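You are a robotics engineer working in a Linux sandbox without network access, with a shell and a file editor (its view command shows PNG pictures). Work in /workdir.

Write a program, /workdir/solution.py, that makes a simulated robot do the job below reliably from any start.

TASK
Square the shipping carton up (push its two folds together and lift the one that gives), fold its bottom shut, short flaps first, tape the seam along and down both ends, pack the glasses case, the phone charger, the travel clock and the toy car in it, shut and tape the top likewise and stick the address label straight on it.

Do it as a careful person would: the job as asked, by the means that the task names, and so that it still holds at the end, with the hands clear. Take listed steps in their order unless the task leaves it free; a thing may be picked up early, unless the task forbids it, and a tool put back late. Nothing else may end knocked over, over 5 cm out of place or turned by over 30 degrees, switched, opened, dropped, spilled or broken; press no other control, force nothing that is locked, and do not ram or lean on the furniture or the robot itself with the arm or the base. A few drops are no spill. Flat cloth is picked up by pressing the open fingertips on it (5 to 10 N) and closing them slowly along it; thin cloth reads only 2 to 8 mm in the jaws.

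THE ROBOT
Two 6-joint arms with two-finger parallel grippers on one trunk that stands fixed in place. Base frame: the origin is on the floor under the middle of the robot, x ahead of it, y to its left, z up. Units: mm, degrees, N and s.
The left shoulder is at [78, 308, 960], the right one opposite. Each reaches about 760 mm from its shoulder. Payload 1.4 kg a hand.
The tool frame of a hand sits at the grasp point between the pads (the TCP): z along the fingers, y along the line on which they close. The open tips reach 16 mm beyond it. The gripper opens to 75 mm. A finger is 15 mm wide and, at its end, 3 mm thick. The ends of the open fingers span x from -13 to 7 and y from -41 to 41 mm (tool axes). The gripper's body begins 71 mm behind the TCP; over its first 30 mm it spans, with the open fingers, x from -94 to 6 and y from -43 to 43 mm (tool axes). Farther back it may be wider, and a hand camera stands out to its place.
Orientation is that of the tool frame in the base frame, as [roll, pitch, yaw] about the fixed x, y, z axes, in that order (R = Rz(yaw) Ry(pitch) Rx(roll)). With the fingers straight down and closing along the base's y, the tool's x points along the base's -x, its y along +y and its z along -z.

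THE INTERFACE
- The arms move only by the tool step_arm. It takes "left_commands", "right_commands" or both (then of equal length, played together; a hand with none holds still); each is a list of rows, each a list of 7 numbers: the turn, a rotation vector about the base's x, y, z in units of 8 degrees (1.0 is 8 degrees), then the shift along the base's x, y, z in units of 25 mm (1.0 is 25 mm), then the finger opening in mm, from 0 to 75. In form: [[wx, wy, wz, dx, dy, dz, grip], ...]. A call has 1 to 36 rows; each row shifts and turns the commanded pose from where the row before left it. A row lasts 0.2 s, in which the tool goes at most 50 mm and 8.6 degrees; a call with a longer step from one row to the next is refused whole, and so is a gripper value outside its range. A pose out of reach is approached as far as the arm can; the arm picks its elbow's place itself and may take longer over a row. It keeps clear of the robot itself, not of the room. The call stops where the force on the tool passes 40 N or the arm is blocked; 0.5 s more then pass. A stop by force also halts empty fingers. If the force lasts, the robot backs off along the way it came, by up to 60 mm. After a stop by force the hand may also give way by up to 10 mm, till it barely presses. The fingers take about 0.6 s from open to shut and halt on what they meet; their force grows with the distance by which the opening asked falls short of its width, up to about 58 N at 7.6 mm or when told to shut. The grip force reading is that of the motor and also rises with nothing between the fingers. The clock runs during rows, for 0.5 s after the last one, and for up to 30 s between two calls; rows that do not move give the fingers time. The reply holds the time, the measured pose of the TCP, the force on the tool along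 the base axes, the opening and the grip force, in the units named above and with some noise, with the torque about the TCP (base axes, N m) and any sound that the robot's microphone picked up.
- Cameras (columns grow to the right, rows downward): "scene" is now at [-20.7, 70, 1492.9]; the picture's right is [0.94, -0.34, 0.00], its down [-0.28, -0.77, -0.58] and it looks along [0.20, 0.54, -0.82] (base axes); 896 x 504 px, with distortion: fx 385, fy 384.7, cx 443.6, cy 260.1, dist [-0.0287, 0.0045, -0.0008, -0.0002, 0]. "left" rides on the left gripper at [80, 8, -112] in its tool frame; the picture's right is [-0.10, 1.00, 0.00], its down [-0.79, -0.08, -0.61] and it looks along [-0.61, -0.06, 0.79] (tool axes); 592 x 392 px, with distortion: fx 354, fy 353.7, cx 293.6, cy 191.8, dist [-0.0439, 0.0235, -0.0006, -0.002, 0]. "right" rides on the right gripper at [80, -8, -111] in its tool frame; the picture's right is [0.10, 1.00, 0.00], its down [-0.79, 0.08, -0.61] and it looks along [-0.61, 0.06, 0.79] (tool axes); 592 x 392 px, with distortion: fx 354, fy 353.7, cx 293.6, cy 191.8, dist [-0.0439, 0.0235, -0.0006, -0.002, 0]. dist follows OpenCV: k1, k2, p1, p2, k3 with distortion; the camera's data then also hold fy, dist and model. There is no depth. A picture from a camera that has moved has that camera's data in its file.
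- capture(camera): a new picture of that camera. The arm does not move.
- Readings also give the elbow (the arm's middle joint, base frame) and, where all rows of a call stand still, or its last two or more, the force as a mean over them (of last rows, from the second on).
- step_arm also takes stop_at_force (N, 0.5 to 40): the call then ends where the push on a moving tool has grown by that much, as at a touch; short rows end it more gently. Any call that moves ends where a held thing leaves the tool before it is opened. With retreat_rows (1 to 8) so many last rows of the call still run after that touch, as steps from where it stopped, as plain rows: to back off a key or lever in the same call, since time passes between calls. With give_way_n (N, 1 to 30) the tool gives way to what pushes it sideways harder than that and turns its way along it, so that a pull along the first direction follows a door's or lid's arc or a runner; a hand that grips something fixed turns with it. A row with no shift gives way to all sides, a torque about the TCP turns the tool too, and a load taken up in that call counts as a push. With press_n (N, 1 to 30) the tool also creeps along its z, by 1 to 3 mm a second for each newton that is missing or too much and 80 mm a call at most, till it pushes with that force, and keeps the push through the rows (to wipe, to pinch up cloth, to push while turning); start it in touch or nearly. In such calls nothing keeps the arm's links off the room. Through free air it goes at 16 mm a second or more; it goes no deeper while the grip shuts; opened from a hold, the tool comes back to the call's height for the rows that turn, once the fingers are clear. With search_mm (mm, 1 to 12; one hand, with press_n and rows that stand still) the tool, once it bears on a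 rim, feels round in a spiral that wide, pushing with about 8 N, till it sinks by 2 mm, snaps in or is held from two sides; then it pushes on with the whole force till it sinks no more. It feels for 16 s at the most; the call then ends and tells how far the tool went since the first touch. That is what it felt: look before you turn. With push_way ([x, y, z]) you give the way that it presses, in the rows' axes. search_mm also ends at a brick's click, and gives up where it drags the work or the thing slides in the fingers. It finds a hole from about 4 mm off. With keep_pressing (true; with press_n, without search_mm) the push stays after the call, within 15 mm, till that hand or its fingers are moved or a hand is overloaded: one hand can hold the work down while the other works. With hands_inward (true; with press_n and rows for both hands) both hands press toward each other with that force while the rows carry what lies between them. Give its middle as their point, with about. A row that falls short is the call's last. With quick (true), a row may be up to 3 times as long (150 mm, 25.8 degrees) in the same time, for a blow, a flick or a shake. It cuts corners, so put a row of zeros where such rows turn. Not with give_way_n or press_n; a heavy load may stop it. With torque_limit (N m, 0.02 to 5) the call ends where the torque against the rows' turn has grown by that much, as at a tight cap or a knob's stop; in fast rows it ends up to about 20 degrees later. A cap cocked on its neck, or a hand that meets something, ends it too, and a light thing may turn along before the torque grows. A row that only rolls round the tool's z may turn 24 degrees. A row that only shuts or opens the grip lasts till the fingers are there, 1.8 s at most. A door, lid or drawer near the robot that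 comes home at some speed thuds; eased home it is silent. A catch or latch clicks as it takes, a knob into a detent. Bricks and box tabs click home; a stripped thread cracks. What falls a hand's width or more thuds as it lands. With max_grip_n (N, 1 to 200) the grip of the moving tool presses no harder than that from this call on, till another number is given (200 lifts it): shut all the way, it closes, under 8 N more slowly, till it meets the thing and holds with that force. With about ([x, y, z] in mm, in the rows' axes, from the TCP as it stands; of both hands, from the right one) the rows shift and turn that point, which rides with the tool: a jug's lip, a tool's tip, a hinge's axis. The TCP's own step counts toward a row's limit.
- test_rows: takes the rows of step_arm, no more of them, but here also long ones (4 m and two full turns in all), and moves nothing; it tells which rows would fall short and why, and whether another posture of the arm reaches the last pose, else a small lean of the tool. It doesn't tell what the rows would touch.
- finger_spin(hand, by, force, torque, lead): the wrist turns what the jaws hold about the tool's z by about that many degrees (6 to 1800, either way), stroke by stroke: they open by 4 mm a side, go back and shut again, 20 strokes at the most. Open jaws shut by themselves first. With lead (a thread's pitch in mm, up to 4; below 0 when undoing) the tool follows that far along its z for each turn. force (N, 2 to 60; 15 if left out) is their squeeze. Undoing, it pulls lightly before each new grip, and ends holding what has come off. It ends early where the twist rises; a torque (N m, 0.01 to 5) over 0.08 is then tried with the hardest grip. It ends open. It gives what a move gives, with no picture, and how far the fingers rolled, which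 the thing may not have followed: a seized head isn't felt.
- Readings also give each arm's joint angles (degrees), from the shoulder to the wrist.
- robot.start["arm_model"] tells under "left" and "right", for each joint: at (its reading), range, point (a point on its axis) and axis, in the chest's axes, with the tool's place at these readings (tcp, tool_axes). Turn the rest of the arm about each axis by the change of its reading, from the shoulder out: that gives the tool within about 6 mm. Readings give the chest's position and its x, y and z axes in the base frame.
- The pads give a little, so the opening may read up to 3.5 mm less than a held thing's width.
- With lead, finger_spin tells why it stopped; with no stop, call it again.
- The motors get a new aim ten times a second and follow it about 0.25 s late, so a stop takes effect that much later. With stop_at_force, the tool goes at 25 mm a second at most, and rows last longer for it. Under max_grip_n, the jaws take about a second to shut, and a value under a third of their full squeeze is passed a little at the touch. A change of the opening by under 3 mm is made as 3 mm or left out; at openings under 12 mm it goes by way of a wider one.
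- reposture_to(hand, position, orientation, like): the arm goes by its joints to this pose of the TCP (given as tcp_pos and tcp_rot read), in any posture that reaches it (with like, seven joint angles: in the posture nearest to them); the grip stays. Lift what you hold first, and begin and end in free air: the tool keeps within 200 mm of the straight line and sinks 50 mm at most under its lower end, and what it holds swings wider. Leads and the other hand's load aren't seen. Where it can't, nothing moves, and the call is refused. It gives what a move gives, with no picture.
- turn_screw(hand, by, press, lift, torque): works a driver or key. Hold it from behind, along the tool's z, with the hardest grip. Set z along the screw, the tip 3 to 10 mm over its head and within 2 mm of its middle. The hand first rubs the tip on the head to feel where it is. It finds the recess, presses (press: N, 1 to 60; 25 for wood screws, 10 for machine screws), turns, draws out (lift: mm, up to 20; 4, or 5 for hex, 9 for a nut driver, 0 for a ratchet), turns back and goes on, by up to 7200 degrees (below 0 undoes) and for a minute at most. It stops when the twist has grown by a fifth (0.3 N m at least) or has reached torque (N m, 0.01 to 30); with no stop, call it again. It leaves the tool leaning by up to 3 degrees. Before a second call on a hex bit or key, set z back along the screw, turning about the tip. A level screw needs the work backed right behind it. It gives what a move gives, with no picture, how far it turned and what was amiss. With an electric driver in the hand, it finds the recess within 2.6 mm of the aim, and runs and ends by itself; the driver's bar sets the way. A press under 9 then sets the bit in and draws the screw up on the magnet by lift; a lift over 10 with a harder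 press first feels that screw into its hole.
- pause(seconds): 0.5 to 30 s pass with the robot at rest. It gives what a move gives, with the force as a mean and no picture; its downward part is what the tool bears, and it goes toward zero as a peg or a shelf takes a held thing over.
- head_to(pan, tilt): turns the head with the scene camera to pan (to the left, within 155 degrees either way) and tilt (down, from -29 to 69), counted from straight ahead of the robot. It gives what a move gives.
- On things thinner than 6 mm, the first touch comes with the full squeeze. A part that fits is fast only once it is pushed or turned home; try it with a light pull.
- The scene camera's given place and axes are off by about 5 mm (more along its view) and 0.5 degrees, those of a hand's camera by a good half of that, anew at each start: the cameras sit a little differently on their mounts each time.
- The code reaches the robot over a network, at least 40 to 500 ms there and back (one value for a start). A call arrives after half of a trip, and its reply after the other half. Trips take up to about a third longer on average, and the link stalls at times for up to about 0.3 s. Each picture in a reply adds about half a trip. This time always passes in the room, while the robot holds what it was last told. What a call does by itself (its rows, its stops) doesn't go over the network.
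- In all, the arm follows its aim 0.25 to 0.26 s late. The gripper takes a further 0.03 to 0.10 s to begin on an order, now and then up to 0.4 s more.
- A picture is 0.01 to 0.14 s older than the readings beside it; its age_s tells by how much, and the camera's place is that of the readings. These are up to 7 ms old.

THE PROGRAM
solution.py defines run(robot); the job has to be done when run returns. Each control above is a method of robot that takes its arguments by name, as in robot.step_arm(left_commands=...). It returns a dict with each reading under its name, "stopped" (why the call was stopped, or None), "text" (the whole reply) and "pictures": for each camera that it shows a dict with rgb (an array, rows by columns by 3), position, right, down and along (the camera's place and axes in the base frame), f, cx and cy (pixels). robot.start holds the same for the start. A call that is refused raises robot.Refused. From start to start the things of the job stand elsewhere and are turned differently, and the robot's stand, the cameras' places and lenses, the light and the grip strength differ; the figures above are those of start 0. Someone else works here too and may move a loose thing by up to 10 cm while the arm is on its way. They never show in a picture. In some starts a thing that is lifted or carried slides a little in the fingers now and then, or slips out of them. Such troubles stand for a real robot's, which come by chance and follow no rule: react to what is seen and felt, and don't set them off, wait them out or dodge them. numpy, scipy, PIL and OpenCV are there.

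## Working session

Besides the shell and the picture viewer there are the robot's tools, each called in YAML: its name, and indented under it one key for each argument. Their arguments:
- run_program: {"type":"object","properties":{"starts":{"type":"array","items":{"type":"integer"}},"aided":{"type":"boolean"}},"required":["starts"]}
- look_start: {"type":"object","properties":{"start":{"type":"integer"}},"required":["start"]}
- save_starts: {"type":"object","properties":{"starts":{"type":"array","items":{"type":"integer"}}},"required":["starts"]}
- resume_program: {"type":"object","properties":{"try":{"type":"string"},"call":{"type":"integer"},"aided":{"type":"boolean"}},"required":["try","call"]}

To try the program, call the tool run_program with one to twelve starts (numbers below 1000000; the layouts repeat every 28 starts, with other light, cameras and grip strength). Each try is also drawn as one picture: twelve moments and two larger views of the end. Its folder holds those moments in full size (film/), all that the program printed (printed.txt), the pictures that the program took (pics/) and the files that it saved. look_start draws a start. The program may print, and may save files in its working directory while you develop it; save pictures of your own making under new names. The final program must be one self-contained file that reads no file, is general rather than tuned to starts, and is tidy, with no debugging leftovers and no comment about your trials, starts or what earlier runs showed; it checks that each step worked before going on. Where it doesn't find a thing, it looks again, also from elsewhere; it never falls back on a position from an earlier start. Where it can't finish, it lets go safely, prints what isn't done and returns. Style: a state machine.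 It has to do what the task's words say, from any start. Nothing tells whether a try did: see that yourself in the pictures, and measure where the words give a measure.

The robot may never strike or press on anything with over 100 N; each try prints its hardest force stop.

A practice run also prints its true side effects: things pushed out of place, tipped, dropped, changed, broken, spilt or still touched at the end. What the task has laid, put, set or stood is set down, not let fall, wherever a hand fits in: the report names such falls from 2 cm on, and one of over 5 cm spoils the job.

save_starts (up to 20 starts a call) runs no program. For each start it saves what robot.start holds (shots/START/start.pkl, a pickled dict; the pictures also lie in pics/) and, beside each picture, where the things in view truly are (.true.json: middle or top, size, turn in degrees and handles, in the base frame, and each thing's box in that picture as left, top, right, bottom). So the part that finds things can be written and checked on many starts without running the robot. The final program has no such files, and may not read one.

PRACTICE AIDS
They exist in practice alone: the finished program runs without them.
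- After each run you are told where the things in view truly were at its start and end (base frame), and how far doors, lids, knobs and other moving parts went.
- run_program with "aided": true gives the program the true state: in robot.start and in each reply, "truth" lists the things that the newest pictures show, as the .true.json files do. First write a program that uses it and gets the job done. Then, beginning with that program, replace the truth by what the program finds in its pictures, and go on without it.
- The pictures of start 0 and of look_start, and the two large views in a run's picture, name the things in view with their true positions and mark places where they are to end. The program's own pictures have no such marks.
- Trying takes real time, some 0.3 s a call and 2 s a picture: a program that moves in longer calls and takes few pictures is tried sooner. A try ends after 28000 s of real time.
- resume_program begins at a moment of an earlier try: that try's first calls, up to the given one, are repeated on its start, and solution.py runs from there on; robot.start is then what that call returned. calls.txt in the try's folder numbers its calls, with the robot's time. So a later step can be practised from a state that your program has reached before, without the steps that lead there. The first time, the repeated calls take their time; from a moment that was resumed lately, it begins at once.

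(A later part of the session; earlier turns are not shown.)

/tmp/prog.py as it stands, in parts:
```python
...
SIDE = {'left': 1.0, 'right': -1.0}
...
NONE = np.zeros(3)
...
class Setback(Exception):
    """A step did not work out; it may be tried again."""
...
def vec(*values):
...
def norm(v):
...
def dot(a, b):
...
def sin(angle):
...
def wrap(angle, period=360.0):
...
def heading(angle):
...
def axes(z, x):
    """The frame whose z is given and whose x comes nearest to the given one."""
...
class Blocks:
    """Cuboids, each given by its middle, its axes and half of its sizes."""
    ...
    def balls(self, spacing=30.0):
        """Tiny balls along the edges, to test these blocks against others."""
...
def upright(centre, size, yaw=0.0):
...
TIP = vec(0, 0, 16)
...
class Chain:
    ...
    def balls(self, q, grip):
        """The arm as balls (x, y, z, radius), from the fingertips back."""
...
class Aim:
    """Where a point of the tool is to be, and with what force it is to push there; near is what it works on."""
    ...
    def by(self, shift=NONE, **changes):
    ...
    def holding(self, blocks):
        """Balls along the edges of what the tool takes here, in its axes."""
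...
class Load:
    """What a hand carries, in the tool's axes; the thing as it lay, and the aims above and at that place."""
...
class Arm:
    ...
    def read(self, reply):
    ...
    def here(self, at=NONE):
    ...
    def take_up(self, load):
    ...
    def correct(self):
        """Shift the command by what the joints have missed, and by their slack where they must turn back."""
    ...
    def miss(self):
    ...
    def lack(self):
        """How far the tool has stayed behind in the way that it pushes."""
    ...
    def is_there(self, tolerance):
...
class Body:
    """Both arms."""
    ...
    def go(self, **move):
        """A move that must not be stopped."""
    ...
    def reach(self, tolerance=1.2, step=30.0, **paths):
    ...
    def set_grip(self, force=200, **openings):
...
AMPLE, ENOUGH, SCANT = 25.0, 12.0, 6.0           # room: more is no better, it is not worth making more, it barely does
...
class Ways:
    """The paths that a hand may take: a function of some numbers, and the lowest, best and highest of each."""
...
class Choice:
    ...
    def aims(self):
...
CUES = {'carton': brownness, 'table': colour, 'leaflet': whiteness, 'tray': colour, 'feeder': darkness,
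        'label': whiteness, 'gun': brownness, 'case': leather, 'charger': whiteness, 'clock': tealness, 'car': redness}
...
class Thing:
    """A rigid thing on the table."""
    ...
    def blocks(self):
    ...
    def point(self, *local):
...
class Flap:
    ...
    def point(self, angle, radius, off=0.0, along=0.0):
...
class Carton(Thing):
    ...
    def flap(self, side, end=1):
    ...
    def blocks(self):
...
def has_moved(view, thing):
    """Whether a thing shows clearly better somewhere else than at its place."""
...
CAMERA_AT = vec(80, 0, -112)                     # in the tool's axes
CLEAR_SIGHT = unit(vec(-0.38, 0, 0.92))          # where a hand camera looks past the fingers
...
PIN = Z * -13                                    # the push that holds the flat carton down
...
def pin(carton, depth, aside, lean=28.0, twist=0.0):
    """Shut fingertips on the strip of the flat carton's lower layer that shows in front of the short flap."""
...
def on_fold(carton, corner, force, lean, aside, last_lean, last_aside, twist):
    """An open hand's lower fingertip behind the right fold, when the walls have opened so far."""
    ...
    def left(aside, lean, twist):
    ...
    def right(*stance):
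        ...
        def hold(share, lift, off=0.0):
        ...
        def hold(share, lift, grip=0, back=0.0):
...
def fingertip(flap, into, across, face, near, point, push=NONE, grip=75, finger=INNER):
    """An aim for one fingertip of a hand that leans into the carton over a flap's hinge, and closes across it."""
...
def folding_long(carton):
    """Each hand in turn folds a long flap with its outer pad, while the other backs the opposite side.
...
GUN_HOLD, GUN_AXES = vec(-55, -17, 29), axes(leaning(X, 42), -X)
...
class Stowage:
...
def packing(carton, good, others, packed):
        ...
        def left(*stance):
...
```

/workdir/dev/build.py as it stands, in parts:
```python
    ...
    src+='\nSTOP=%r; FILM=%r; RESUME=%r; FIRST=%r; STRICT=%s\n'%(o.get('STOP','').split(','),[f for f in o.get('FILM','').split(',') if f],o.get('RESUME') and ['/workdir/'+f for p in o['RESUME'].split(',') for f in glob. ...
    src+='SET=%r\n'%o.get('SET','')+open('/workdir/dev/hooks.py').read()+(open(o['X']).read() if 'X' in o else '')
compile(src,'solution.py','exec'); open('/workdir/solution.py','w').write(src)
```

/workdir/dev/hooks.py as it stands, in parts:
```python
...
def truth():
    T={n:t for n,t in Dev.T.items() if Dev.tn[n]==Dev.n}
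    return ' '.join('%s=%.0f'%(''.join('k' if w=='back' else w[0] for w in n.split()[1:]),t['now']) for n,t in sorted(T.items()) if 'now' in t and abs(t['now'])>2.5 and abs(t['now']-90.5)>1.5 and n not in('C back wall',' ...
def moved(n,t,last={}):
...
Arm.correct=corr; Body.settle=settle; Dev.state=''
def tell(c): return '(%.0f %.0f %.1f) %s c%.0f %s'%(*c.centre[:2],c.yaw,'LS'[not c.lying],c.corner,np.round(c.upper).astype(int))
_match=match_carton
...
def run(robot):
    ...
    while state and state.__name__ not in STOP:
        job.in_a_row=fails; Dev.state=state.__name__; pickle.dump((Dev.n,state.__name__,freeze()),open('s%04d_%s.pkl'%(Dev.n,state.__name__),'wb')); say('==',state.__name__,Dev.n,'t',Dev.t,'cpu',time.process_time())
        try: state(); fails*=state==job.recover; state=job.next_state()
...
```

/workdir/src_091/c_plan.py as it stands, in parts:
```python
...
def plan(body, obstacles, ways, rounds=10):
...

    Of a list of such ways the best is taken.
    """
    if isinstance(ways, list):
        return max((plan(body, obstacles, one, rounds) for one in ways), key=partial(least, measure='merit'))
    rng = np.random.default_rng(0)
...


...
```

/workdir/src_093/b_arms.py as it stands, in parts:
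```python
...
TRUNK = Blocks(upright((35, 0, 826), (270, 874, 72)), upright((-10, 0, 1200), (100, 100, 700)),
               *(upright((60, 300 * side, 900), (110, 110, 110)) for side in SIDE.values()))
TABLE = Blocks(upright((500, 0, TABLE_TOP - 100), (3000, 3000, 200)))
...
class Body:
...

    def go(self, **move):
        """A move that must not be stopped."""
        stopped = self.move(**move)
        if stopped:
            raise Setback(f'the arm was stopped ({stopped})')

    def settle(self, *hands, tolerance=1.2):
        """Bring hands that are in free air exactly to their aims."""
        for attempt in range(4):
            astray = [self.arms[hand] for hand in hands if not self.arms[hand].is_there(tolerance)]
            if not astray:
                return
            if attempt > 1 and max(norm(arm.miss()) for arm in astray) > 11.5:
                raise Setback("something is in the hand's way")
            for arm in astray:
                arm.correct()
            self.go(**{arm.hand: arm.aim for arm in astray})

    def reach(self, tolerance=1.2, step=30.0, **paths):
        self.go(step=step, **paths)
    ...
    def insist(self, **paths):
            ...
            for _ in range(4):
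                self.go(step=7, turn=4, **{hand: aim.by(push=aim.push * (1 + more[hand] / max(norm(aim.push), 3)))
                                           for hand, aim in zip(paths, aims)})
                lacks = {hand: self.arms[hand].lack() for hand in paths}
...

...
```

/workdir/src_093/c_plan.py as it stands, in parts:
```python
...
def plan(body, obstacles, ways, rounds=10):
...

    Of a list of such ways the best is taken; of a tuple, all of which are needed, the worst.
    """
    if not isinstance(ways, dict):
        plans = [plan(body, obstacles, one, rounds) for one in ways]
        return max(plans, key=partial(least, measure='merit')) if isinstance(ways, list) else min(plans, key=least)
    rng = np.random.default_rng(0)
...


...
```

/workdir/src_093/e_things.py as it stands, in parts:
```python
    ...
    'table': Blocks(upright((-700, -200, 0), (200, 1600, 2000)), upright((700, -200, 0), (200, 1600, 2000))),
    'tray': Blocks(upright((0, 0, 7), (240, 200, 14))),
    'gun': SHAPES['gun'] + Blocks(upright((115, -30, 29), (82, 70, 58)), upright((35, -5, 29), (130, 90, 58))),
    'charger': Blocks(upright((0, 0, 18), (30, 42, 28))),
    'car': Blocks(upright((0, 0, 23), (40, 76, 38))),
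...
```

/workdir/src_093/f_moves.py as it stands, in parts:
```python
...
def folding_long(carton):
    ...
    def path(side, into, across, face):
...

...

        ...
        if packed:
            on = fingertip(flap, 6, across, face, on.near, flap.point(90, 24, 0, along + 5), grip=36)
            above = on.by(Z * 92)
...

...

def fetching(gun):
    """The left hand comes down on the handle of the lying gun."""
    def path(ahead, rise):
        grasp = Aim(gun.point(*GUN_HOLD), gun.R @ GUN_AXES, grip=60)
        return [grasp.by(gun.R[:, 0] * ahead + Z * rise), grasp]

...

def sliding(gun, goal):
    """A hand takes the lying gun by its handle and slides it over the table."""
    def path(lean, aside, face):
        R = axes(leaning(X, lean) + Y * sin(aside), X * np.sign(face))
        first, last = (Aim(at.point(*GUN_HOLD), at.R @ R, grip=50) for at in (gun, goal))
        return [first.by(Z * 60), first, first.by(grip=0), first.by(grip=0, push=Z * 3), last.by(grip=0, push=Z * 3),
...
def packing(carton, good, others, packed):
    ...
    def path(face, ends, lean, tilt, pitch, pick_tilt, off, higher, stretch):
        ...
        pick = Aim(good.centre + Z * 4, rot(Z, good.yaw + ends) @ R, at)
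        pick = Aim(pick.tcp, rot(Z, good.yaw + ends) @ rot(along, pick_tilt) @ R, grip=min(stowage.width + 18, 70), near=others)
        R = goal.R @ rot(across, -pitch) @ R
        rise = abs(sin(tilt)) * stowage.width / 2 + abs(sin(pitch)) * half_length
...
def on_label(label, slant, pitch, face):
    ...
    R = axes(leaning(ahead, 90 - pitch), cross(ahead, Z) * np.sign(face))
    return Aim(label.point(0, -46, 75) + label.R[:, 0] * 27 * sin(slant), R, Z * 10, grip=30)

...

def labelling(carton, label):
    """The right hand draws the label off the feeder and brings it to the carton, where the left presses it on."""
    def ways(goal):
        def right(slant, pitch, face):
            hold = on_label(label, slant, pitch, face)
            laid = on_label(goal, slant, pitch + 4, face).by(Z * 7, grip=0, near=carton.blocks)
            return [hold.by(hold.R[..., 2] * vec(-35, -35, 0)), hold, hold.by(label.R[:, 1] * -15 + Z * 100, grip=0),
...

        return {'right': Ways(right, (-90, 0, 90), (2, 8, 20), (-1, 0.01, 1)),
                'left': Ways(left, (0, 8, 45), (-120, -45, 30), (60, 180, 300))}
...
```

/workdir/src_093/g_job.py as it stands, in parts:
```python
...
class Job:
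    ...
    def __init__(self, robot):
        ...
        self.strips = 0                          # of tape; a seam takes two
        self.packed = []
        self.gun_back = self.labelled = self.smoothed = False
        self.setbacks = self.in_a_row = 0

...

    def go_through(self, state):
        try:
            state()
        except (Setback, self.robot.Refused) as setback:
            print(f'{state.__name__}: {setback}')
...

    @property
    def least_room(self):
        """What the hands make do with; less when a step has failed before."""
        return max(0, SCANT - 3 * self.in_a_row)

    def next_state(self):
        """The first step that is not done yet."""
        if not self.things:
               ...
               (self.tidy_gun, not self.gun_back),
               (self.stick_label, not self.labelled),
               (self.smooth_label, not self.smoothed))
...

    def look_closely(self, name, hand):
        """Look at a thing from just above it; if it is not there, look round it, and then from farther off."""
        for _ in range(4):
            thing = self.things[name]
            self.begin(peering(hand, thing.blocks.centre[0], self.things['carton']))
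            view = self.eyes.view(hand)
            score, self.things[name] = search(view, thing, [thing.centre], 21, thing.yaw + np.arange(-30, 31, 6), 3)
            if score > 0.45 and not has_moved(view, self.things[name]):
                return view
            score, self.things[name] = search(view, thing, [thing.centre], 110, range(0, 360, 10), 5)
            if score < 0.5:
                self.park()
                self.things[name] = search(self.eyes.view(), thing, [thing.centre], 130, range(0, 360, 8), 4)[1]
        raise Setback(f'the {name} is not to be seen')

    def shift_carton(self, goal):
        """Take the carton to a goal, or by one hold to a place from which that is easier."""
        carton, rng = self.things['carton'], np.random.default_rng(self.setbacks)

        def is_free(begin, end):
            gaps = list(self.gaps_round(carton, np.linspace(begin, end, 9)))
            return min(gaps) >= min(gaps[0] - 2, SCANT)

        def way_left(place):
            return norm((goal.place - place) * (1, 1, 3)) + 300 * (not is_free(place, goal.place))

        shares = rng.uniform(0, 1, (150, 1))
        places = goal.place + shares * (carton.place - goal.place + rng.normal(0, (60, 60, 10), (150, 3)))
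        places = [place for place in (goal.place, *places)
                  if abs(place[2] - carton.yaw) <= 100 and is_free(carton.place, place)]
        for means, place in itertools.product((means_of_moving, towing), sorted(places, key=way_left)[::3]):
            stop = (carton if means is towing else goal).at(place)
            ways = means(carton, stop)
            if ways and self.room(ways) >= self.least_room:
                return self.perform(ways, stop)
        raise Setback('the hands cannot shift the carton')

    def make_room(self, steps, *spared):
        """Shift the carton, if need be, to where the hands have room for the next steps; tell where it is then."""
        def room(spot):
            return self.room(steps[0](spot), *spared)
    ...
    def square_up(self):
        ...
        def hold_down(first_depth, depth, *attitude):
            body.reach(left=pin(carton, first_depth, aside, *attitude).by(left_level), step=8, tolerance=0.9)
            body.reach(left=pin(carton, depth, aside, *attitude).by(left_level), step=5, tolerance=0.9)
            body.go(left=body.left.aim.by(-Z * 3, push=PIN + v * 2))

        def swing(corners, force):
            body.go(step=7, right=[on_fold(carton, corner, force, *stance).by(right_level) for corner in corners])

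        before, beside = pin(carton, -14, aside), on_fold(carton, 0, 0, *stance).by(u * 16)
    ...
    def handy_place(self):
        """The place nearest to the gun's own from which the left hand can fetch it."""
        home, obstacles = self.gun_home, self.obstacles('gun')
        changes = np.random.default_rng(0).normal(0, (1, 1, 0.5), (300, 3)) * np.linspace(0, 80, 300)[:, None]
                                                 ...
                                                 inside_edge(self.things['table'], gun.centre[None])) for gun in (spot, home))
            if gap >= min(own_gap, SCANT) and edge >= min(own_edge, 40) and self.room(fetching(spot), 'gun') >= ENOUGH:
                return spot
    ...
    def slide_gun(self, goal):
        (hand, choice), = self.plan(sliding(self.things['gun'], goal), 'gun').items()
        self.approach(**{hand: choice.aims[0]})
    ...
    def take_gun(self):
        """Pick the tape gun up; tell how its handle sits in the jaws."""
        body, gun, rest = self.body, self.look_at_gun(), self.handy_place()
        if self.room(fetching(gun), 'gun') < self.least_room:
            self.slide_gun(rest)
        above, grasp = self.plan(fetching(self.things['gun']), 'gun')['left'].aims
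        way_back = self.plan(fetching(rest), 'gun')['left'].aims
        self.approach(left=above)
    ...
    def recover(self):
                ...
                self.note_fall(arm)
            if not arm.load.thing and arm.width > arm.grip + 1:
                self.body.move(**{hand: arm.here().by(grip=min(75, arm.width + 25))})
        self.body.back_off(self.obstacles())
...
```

View /tmp/m.png

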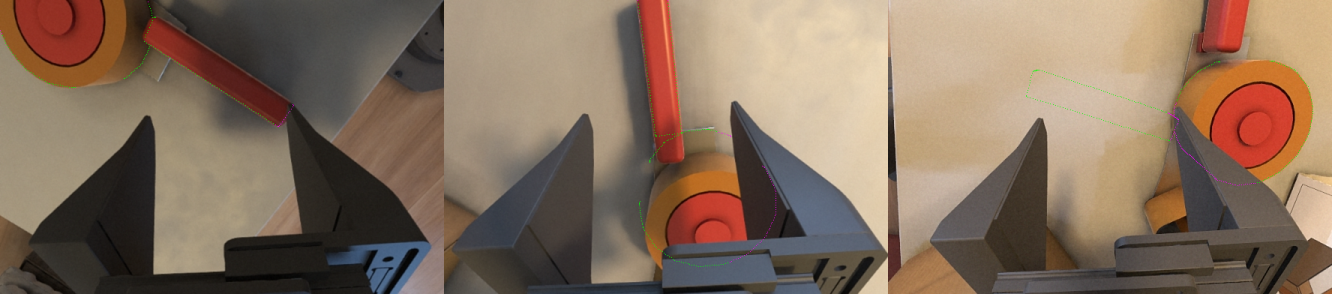

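```bash
cd /workdir && cat > /tmp/e.py <<'E'
import sys; sys.path.insert(0,'dev')
from ed import *
sub('b_arms','''               *(upright((60, 300 * side, 900), (110, 110, 110)) for side in SIDE.values()))''',
'''               *(upright((60, 300 * side, height), size) for side in SIDE.values()
                 for height, size in ((900, (110, 110, 110)), (980, (90, 110, 60)))))''')
put('b_arms','''
    def settle(self, *hands, tolerance=1.2):
        """Bring hands that are in free air exactly to their aims."""
        for _ in range(4):
            astray = [self.arms[hand] for hand in hands if not self.arms[hand].is_there(tolerance)]
            if not astray:
                return
            for arm in astray:
                arm.correct()
            self.go(**{arm.hand: arm.aim for arm in astray})
        if max(norm(arm.miss()) for arm in astray) > 13:
            raise Setback("something is in the hand's way")
''')
sub('b_arms','''    def go(self, **move):
        """A move that must not be stopped."""
        stopped = self.move(**move)
        if stopped:''','''    def go(self, may_slip=False, **move):
        """A move that must not be stopped, unless by something that may well slip from between the fingers."""
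        stopped = self.move(**move)
        if may_slip and 'left the tool' in str(stopped):
            stopped = self.move(**move)
        if stopped:''',
'''                self.go(step=7, turn=4, **{hand: aim.by(push=aim.push * (1 + more[hand] / max(norm(aim.push), 3)))
                                           for hand, aim in zip(paths, aims)})''',
'''                harder = {hand: aim.by(push=aim.push * (1 + more[hand] / max(norm(aim.push), 3)))
                          for hand, aim in zip(paths, aims)}
                self.go(may_slip=True, step=7, turn=4, **harder)''')
sub('c_plan','''    Of a list of such ways the best is taken; of a tuple, all of which are needed, the worst.
    """
    if not isinstance(ways, dict):
        plans = [plan(body, obstacles, one, rounds) for one in ways]
        return max(plans, key=partial(least, measure='merit')) if isinstance(ways, list) else min(plans, key=least)''',
'''    Of a list of such ways the best is taken.
    """
    if isinstance(ways, list):
        return max((plan(body, obstacles, one, rounds) for one in ways), key=partial(least, measure='merit'))''')
sub('f_moves','''            on = fingertip(flap, 6, across, face, on.near, flap.point(90, 24, 0, along + 5), grip=36)''',
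'''            on = fingertip(flap, 6, 2 * np.sign(face), face, shut, flap.point(90, 24, 0, along + 5), grip=36)''',
'''def fetching(gun):''','''def fetching(gun, carton):''',
'''gun.R @ GUN_AXES, grip=60)''','''gun.R @ GUN_AXES, grip=60, near=carton.blocks)''',
'''def sliding(gun, goal):''','''def sliding(gun, goal, carton):''',
'''at.R @ R, grip=50) for at''','''at.R @ R, grip=50, near=carton.blocks) for at''',
'''grip=min(stowage.width + 18, 70), near=others)''','''grip=min(stowage.width + 18, 70),
                   near=others + carton.blocks)''',
'''label.point(0, -46, 75) + label.R[:, 0] * 27 * sin(slant), R, Z * 10, grip=30)''',
'''label.point(0, -45, 75) + label.R[:, 0] * 21 * sin(slant), R, TIP, grip=30)''',
'''            hold = on_label(label, slant, pitch, face)
''','''            hold = on_label(label, slant, pitch, face).by(Z * 2, near=carton.blocks)
''',
'''.by(Z * 7, grip=0, near=carton.blocks)''','''.by(Z * 6, grip=0, near=carton.blocks)''',
'''def labelling(carton, label):
    """The right hand draws the label off the feeder and brings it to the carton, where the left presses it on."""
''','''def labelling(carton, label, stance=None):
    """The right hand draws the label off the feeder and brings it to the carton, where the left presses it on.

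    Once the label is in the hand, the hand's stance on it is given.
    """
    stances = ((-90, 0, 90), (2, 8, 20), (-1, 0.01, 1)) if stance is None else np.outer(stance, (1, 1, 1))

''',
'''Ways(right, (-90, 0, 90), (2, 8, 20), (-1, 0.01, 1)),''','''Ways(right, *stances),''')
put('f_moves','''
def peering(hand, point, carton, slant=NONE, along=None):
    """A hand's camera looks at a point, as nearly as may be from above or at a given slant.

    A long thing shows whole only if the picture's rows run along it.
    """
    def path(tilt_x, tilt_y, roll, distance):
        R = axes(X * sin(tilt_x) + Y * sin(tilt_y) - Z + slant, heading(roll)) @ axes(CLEAR_SIGHT, X).T
        return [Aim(point, R, CAMERA_AT + CLEAR_SIGHT * distance, grip=75, near=carton.blocks)]

    rolls = [(0, 180, 360)] if along is None else [along + side + vec(-35, 0, 35) for side in (-90, 90)]
    return [{hand: Ways(path, (-30, 0, 30), (-30, 0, 30), roll, (200, 230 if along is None else 280, 330))}
            for roll in rolls]
''')
sub('e_things','''    'tray': Blocks(upright((0, 0, 7), (240, 200, 14))),
''','''    'tray': Blocks(upright((0, 0, 7), (240, 200, 14))),
    'label': Blocks(upright((0, 0, 72), (120, 62, 6))),
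''')
put('e_things','''
def sized_up(view, thing):
    """A thing that is seen from near, at the height that its size in the picture tells."""
    def placed(changes):
        return thing.moved(changes[:3], changes[3])

    return placed(fit_edges(lambda changes: [(view, placed(changes).blocks)], [CUES[thing.name](view)],
                            vec(15, 15, 15, 8), (8, 5, 3, 2), 3)[0])
''',after='refine')
sub('g_job','''        self.packed = []
''','''        self.packed = []
        self.label_hold = None                   # the label as it lay, and the hand's stance on it
''',
'''    def go_through(self, state):
        try:
''','''    def go_through(self, state):
        self.body.left.adrift = self.body.right.adrift = True
        try:
''',
'''               (self.stick_label, not self.labelled),''','''               (self.take_label, not self.label_hold),
               (self.stick_label, not self.labelled),''',
'''            body.reach(left=pin(carton, depth, aside, *attitude).by(left_level), step=5, tolerance=0.9)
            body.go(left=body.left.aim.by(-Z * 3, push=PIN + v * 2))

        def swing(corners, force):
            body.go(step=7, right=[on_fold(carton, corner, force, *stance).by(right_level) for corner in corners])
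''','''            over = pin(carton, depth, aside, *attitude).by(left_level)
            on = over.by(v * 3 - Z * 3)
            body.go(left=[over, on, on.by(push=v - Z * 2), on.by(push=PIN + v * 2)], step=4)

        def swing(corners, force):
            stages = [(0, 0)] * (corners[0] == 0) + [(corner, force) for corner in corners]
            body.go(step=7, right=[on_fold(carton, *stage, *stance).by(right_level) for stage in stages])
            if corners[0] == 0 and body.right.lack() < -14:
                raise Setback('the finger has slipped off the fold')
''',
'''self.room(fetching(spot), 'gun') >= ENOUGH''','''self.room(fetching(spot, carton), 'gun') >= ENOUGH''',
'''        home, obstacles = self.gun_home, self.obstacles('gun')''','''        home, carton, obstacles = self.gun_home, self.things['carton'], self.obstacles('gun')''',
'''sliding(self.things['gun'], goal)''','''sliding(self.things['gun'], goal, self.things['carton'])''',
'''        body, gun, rest = self.body, self.look_at_gun(), self.handy_place()
        if self.room(fetching(gun), 'gun')''','''        body, carton, gun, rest = self.body, self.things['carton'], self.look_at_gun(), self.handy_place()
        if self.room(fetching(gun, carton), 'gun')''',
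'''fetching(self.things['gun'])''','''fetching(self.things['gun'], carton)''',
'''fetching(rest)''','''fetching(rest, carton)''',
'''            if not arm.load.thing and arm.width > arm.grip + 1:
                self.body.move(**{hand: arm.here().by(grip=min(75, arm.width + 25))})''',
'''            if not len(arm.load.balls) and arm.width > 1.5:
                self.body.move(**{hand: arm.here().by(grip=min(75, arm.width + 25))})''')
put('g_job','''
    def look_closely(self, name, hand):
        """Look at a thing from just above it; if it is not there, look round it, and then from farther off."""
        enough = 0.57 if name == 'gun' else 0.45
        for _ in range(4):
            thing = self.things[name]
            self.begin(peering(hand, thing.middle, self.things['carton'], along=thing.yaw if name == 'gun' else None))
            view = self.eyes.view(hand)
            score, self.things[name] = search(view, thing, [thing.centre], 21, thing.yaw + np.arange(-30, 31, 6), 3)
            if score > enough - 0.03 * self.in_a_row and not has_moved(view, self.things[name]):
                return view
            score, self.things[name] = search(view, thing, [thing.centre], 110, range(0, 360, 10), 5)
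            if score < enough + 0.05:
                self.park()
                self.things[name] = search(self.eyes.view(), thing, [thing.centre], 130, range(0, 360, 8), 4)[1]
        raise Setback(f'the {name} is not to be seen')

    def take_label(self):
        body, label = self.body, self.things['label']
        if dot(self.things['feeder'].centre - label.centre, label.R[:, 1]) < 0:
            self.things['label'] = label = label.moved(NONE, 180)
        carton = self.make_room([partial(labelling, label=label)])
        view = self.look_closely('label', 'right')
        seen = sized_up(view, self.things['label'])
        self.things['label'] = label = replace(seen, yaw=label.yaw + wrap(seen.yaw - label.yaw, 180))
        choice = self.plan(labelling(carton, label))['right']
        before, hold, lifted, *_ = choice.aims
        self.approach(right=before)
        body.reach(right=hold, step=8)
        for back in (4, 8, 12):
            body.set_grip(right=0)
            if body.right.width < 2:
                break
            body.reach(right=[body.right.aim.by(grip=hold.grip), hold.by(label.R[:, 1] * -back)], step=4)
        else:
            raise Setback('the fingers close on the feeder')
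        del self.things['label']
        self.label_hold = label, choice.numbers
        body.right.take_up(Load(balls=hold.holding(label.blocks)))
        body.go(right=lifted, step=4)

    def stick_label(self):
        body, carton = self.body, self.things['carton']
        load, body.right.load = body.right.load, Load()
        chosen = plan(body, self.obstacles('carton'), labelling(carton, *self.label_hold))
        body.right.load = load
        (*_, above, laid, away), (waiting, *_, press) = chosen['right'].aims, chosen['left'].aims
        self.approach(right=above)
        self.make_sure_of('carton')
        body.reach(right=above.by(Z * -25), step=6, tolerance=2)
        body.go(right=laid, step=5)
        body.right.load = Load()
        if not self.find_label(carton):
            self.things['label'], self.label_hold = self.label_hold[0], None
            raise Setback('the label is not in the hand')
        self.approach(left=waiting)
        body.go(left=[press.by(Z * 6, push=NONE), press], step=8)
        self.labelled = True
        body.go(right=[laid.by(grip=away.grip), away], step=4)
        body.go(left=waiting)
''',after='pack')
sub('e_things','''    @property
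    def place(self):''','''    @property
    def middle(self):
        outline = self.blocks.balls(10)[:, :3]
        return (outline.min(axis=0) + outline.max(axis=0)) / 2

    @property
    def place(self):''')
sub('/workdir/dev/hooks.py','''job.in_a_row=fails; ''','''job.in_a_row=fails; job.body.left.adrift=job.body.right.adrift=True; ''',
'''Dev.state in('pack','stick_label','smooth_label')''','''Dev.state in('pack','take_label','stick_label','smooth_label')''',
'''def tell(c):''','''_re=Body.restate
def restate(b,a):
    p=a.reading[0]; _re(b,a)
    if norm(a.reading[0]-p)>2 or a.adrift: say('  restate',a.hand[0],(a.reading[0]-p).round(),a.adrift)
Body.restate=restate
def tell(c):''')
E
python3 /tmp/e.py; grep -n "def " src/g_job.py | awk -F'def |\\(' '{printf "%s ",$2}'; cat dev/mock.py | cut -c1-220
```

```text
__init__ run go_through least_room next_state not_done obstacles room plan gaps_round best_spot merit rated approach make_sure_of put_back begin perform find_carton parked look_closely take_label shift_carton is_free way_left make_room room park viewpoints look_round find_label calibrate square_up hold_down swing tip_over fold_short_flaps fold_long_flaps handy_place slide_gun look_at_gun take_gun tape check_tape tidy_gun pack ways_at check_hold stick_label smooth_label note_fall recover give_up # dry run of solution.py from a layout, on a robot that simply follows its rows: mock.py layouts [first state]
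import sys,pickle,os,glob,time,traceback
exec(compile(open('/workdir/solution.py').read(),'solution.py','exec'))
class Mock:
    class Refused(Exception): pass
    def __init__(s): s.start=pickle.load(open('/workdir/shots/27/start.pkl','rb')); s.S=dict(s.start,text='',stopped=None); s.t=0
    def step_arm(s,**k):
        for h in HANDS:
            rows=k.get(h+'_commands')
            if rows is None: continue
            assert 1<=len(rows)<=36; n=len(rows)
            for r in rows: assert len(r)==7 and 0<=r[6]<=75 and norm(vec(*r[3:6]))*25<=50 and norm(vec(*r[:3]))*8<=8.6,r
            a=Dev.job.body.arms[h]; q=a.joints(a.aim); p,R=a.nominal.pose(q+a.lag)
            if joint_room(q)<0: print('  !! joint limit',h,q,[f.name for f in traceback.extract_stack()[1:-3]])
            s.S[h+'_tcp_pos']=p; s.S[h+'_tcp_rot']=Rotation.from_matrix(R).as_euler('xyz',degrees=True); s.S[h+'_width']=max(r[6],22*(r[6]<1 and h=='left') if 'tape' in Dev.state else list(GOODS.values())[min(3,len(Dev.j
        s.t+=n*.2+.8; return dict(s.S)
    def capture(s,camera): return {'text':'','pictures':{camera:s.start['pictures'][camera]}}
    def __getattr__(s,n): return lambda **k: dict(s.S)
exec(open('/workdir/dev/mock_eyes.py').read())
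Dev.state=''; Dev.log=open('/tmp/mock.log','w')
for n in ([int(f[-6:-4]) for f in sorted(glob.glob('/workdir/runs/layout*.pkl'))] if sys.argv[1]=='all' else map(int,sys.argv[1].split(','))):
    j=Dev.job=Job(Mock()); j.things={k:(Carton if k=='carton' else Thing)(k,*t) for k,t in pickle.load(open('/workdir/runs/layout%02d.pkl'%n,'rb')).items()}
    j.park(); j.eyes.calibrated=True; j.gun_home=j.things['gun']; state=j.square_up; out=Dev.out=[]; t=time.time(); say('#### layout',n)
    try:
        while state and state.__name__ not in STOP and len(out)<150: out.append('|'+''.join(w[0] for w in state.__name__.split('_'))); say('==',state.__name__); Dev.state=state.__name__; pickle.dump(freeze(),open('/tmp/m
    except Exception as e: out.append('SETBACK %s %s'%(e,[f.name for f in traceback.extract_tb(e.__traceback__)][1:]))
    print(n,' '.join(out),'sim %.0f cpu %.0f'%(j.robot.t,time.time()-t),flush=True)
```

```bash
cd /workdir && cat > /tmp/e.py <<'E'
import sys,re; sys.path.insert(0,'dev')
from ed import *
sub('e_things','''    'label': Blocks(upright((0, 0, 72), (120, 62, 6))),
''','''    'feeder': Blocks(upright((0, 0, 37), (120, 118, 74))),
''')
sub('f_moves','Ways(right, *stances),','Ways(right, *stances, load=Load()),')
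s=open('src/g_job.py').read(); a=s.index('    def take_label'); b=s.index('    def shift_carton'); t=s[a:b]; s=s[:a]+s[b:]; s=s.replace('    def stick_label',t+'    def stick_label'); open('src/g_job.py','w').write(s)
sub('g_job','''        load, body.right.load = body.right.load, Load()
        chosen = plan(body, self.obstacles('carton'), labelling(carton, *self.label_hold))
        body.right.load = load
''','''        chosen = self.plan(labelling(carton, *self.label_hold))
''','''        carton = self.make_room([partial(labelling, label=label)])
''','''        self.things['feeder'] = feeder_under(label)
        carton = self.make_room([partial(labelling, label=label)], 'label')
''','''        choice = self.plan(labelling(carton, label))['right']
''','''        self.things['feeder'] = feeder_under(label)
        choice = self.plan(labelling(carton, label), 'label')['right']
''',"if not len(arm.load.balls) and arm.width > 1.5:","if not len(arm.load.balls):")
put('f_moves','''
def feeder_under(label):
    return Thing('feeder', label.point(0, 26, 0), label.yaw)
''',after='packing')
E
python3 /tmp/e.py; cat dev/mock_eyes.py | cut -c1-200; grep -n "stick" dev/mock.py | cut -c1-50
```

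```text
match_carton=lambda view,c,*a:(c,1)
_plan=Job.plan; _shift=Job.shift_carton
def _p(self,*a,**k): r=_plan(self,*a,**k); Dev.out.append('%.0f'%least(r)); return r
def _s(self,g): Dev.out.append('>(%.0f %.0f %.0f)'%(*g.centre[:2],g.yaw)); return _shift(self,g)
Job.plan=_p; Job.shift_carton=_s
_fr=find_route
def find_route(a,b,f,cl):
    r=_fr(a,b,f,cl)
    if r: return r
    else:
        print('  NOWAY',*['%s %.0f@%d'%(q.round(),c.min(),c.argmin()) for q,c in zip((a,b),cl(np.array([a,b])))],*[x.q.round() for x in Dev.job.body.arms.values()])
search=lambda view,t,*a:(1,t)
evidence=lambda *a:0
scan=lambda view,cue,t,*a:(1,t)
handle_end=lambda v:7
tape_shows=lambda v,p,a:np.ones(len(p),bool)
has_moved=lambda *a:False
```

```bash
cd /workdir && echo "sized_up=lambda v,t:t" >> dev/mock_eyes.py && python3 dev/build.py STRICT=4 && (timeout 560 python3 dev/mock.py 7 > /tmp/m1.txt 2>&1 &) ; cat > /tmp/a.py <<'E'
import sys; sys.path.insert(0,'dev')
from all import *
Dev.log=open('/dev/null','w')
for run in sorted(glob.glob('runs/094_start*')):
    out=[]
    for f in sorted(glob.glob(run+'/s0*')):
        st=f.split('/')[-1][6:-4]
        if st not in('stick_label','fold_long_flaps','tape','pack'): continue
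        j=job_of(f[5:]); c=j.things['carton']
        if j.body.left.load.thing: continue
        if st=='stick_label':
            l=j.things['label']
            if dot(j.things['feeder'].centre-l.centre,l.R[:,1])<0: l=l.moved(NONE,180)
            j.things['feeder']=feeder_under(l); out.append('L%.0f'%j.room(labelling(c,l),'label'))
        if st=='fold_long_flaps' and j.packed: out.append('F%.0f'%j.room(folding_long(c)))
        if st=='tape' and j.strips%2==0:
            g=j.things['gun']; out.append('G%.0f/%.0f'%(j.room(fetching(g,c),'gun'),j.room(peering('left',g.middle,c,along=g.yaw))))
        if st=='pack' and j.packed:
            w=[n for n in GOODS if n not in j.packed]; o=sum((j.things[n].bulk for n in w[1:]),j.things['tray'].bulk)
            out.append('p%.0f'%j.room(packing(c,j.things[w[0]],o,j.packed),'tray',*w))
    print(run[5:],*out,flush=True)
E
python3 /tmp/a.py; sleep 200; grep -v NOWAY /tmp/m1.txt
```

```text
094_start53 G25/25 p8 p16 p23 F5 G25/25 L16
094_start54 G25/25 p16 p12 p24 F-46 G25/25 L17 L19
094_start55 G25/25 p2 p15 p23 F2 G25/25
094_start56
094_start57 G25/25 p5 p19 p22 F-12 F10 F10 G25/25 L-0
094_start58 G25/25 p12 p4 p22 F10 G25/25 L18 L18 L18 L18
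094_start59 G25/25 G25/25 p13 p12 p24 F3 F-11 F-44 F5 G25/25 L19
094_start60
094_start61 G25/25 p14 p8 p23 F10 G25/25 L16
094_start62 G25/25 p19 p4 p24 F-9 G25/25 L17
094_start63 G25/25 p17 p-30 p7 F7 G25/25 G25/25 G25/25 G25/25
094_start64 G25/25 p21 p13 p23 F10 G25/25 G25/25 L18
```

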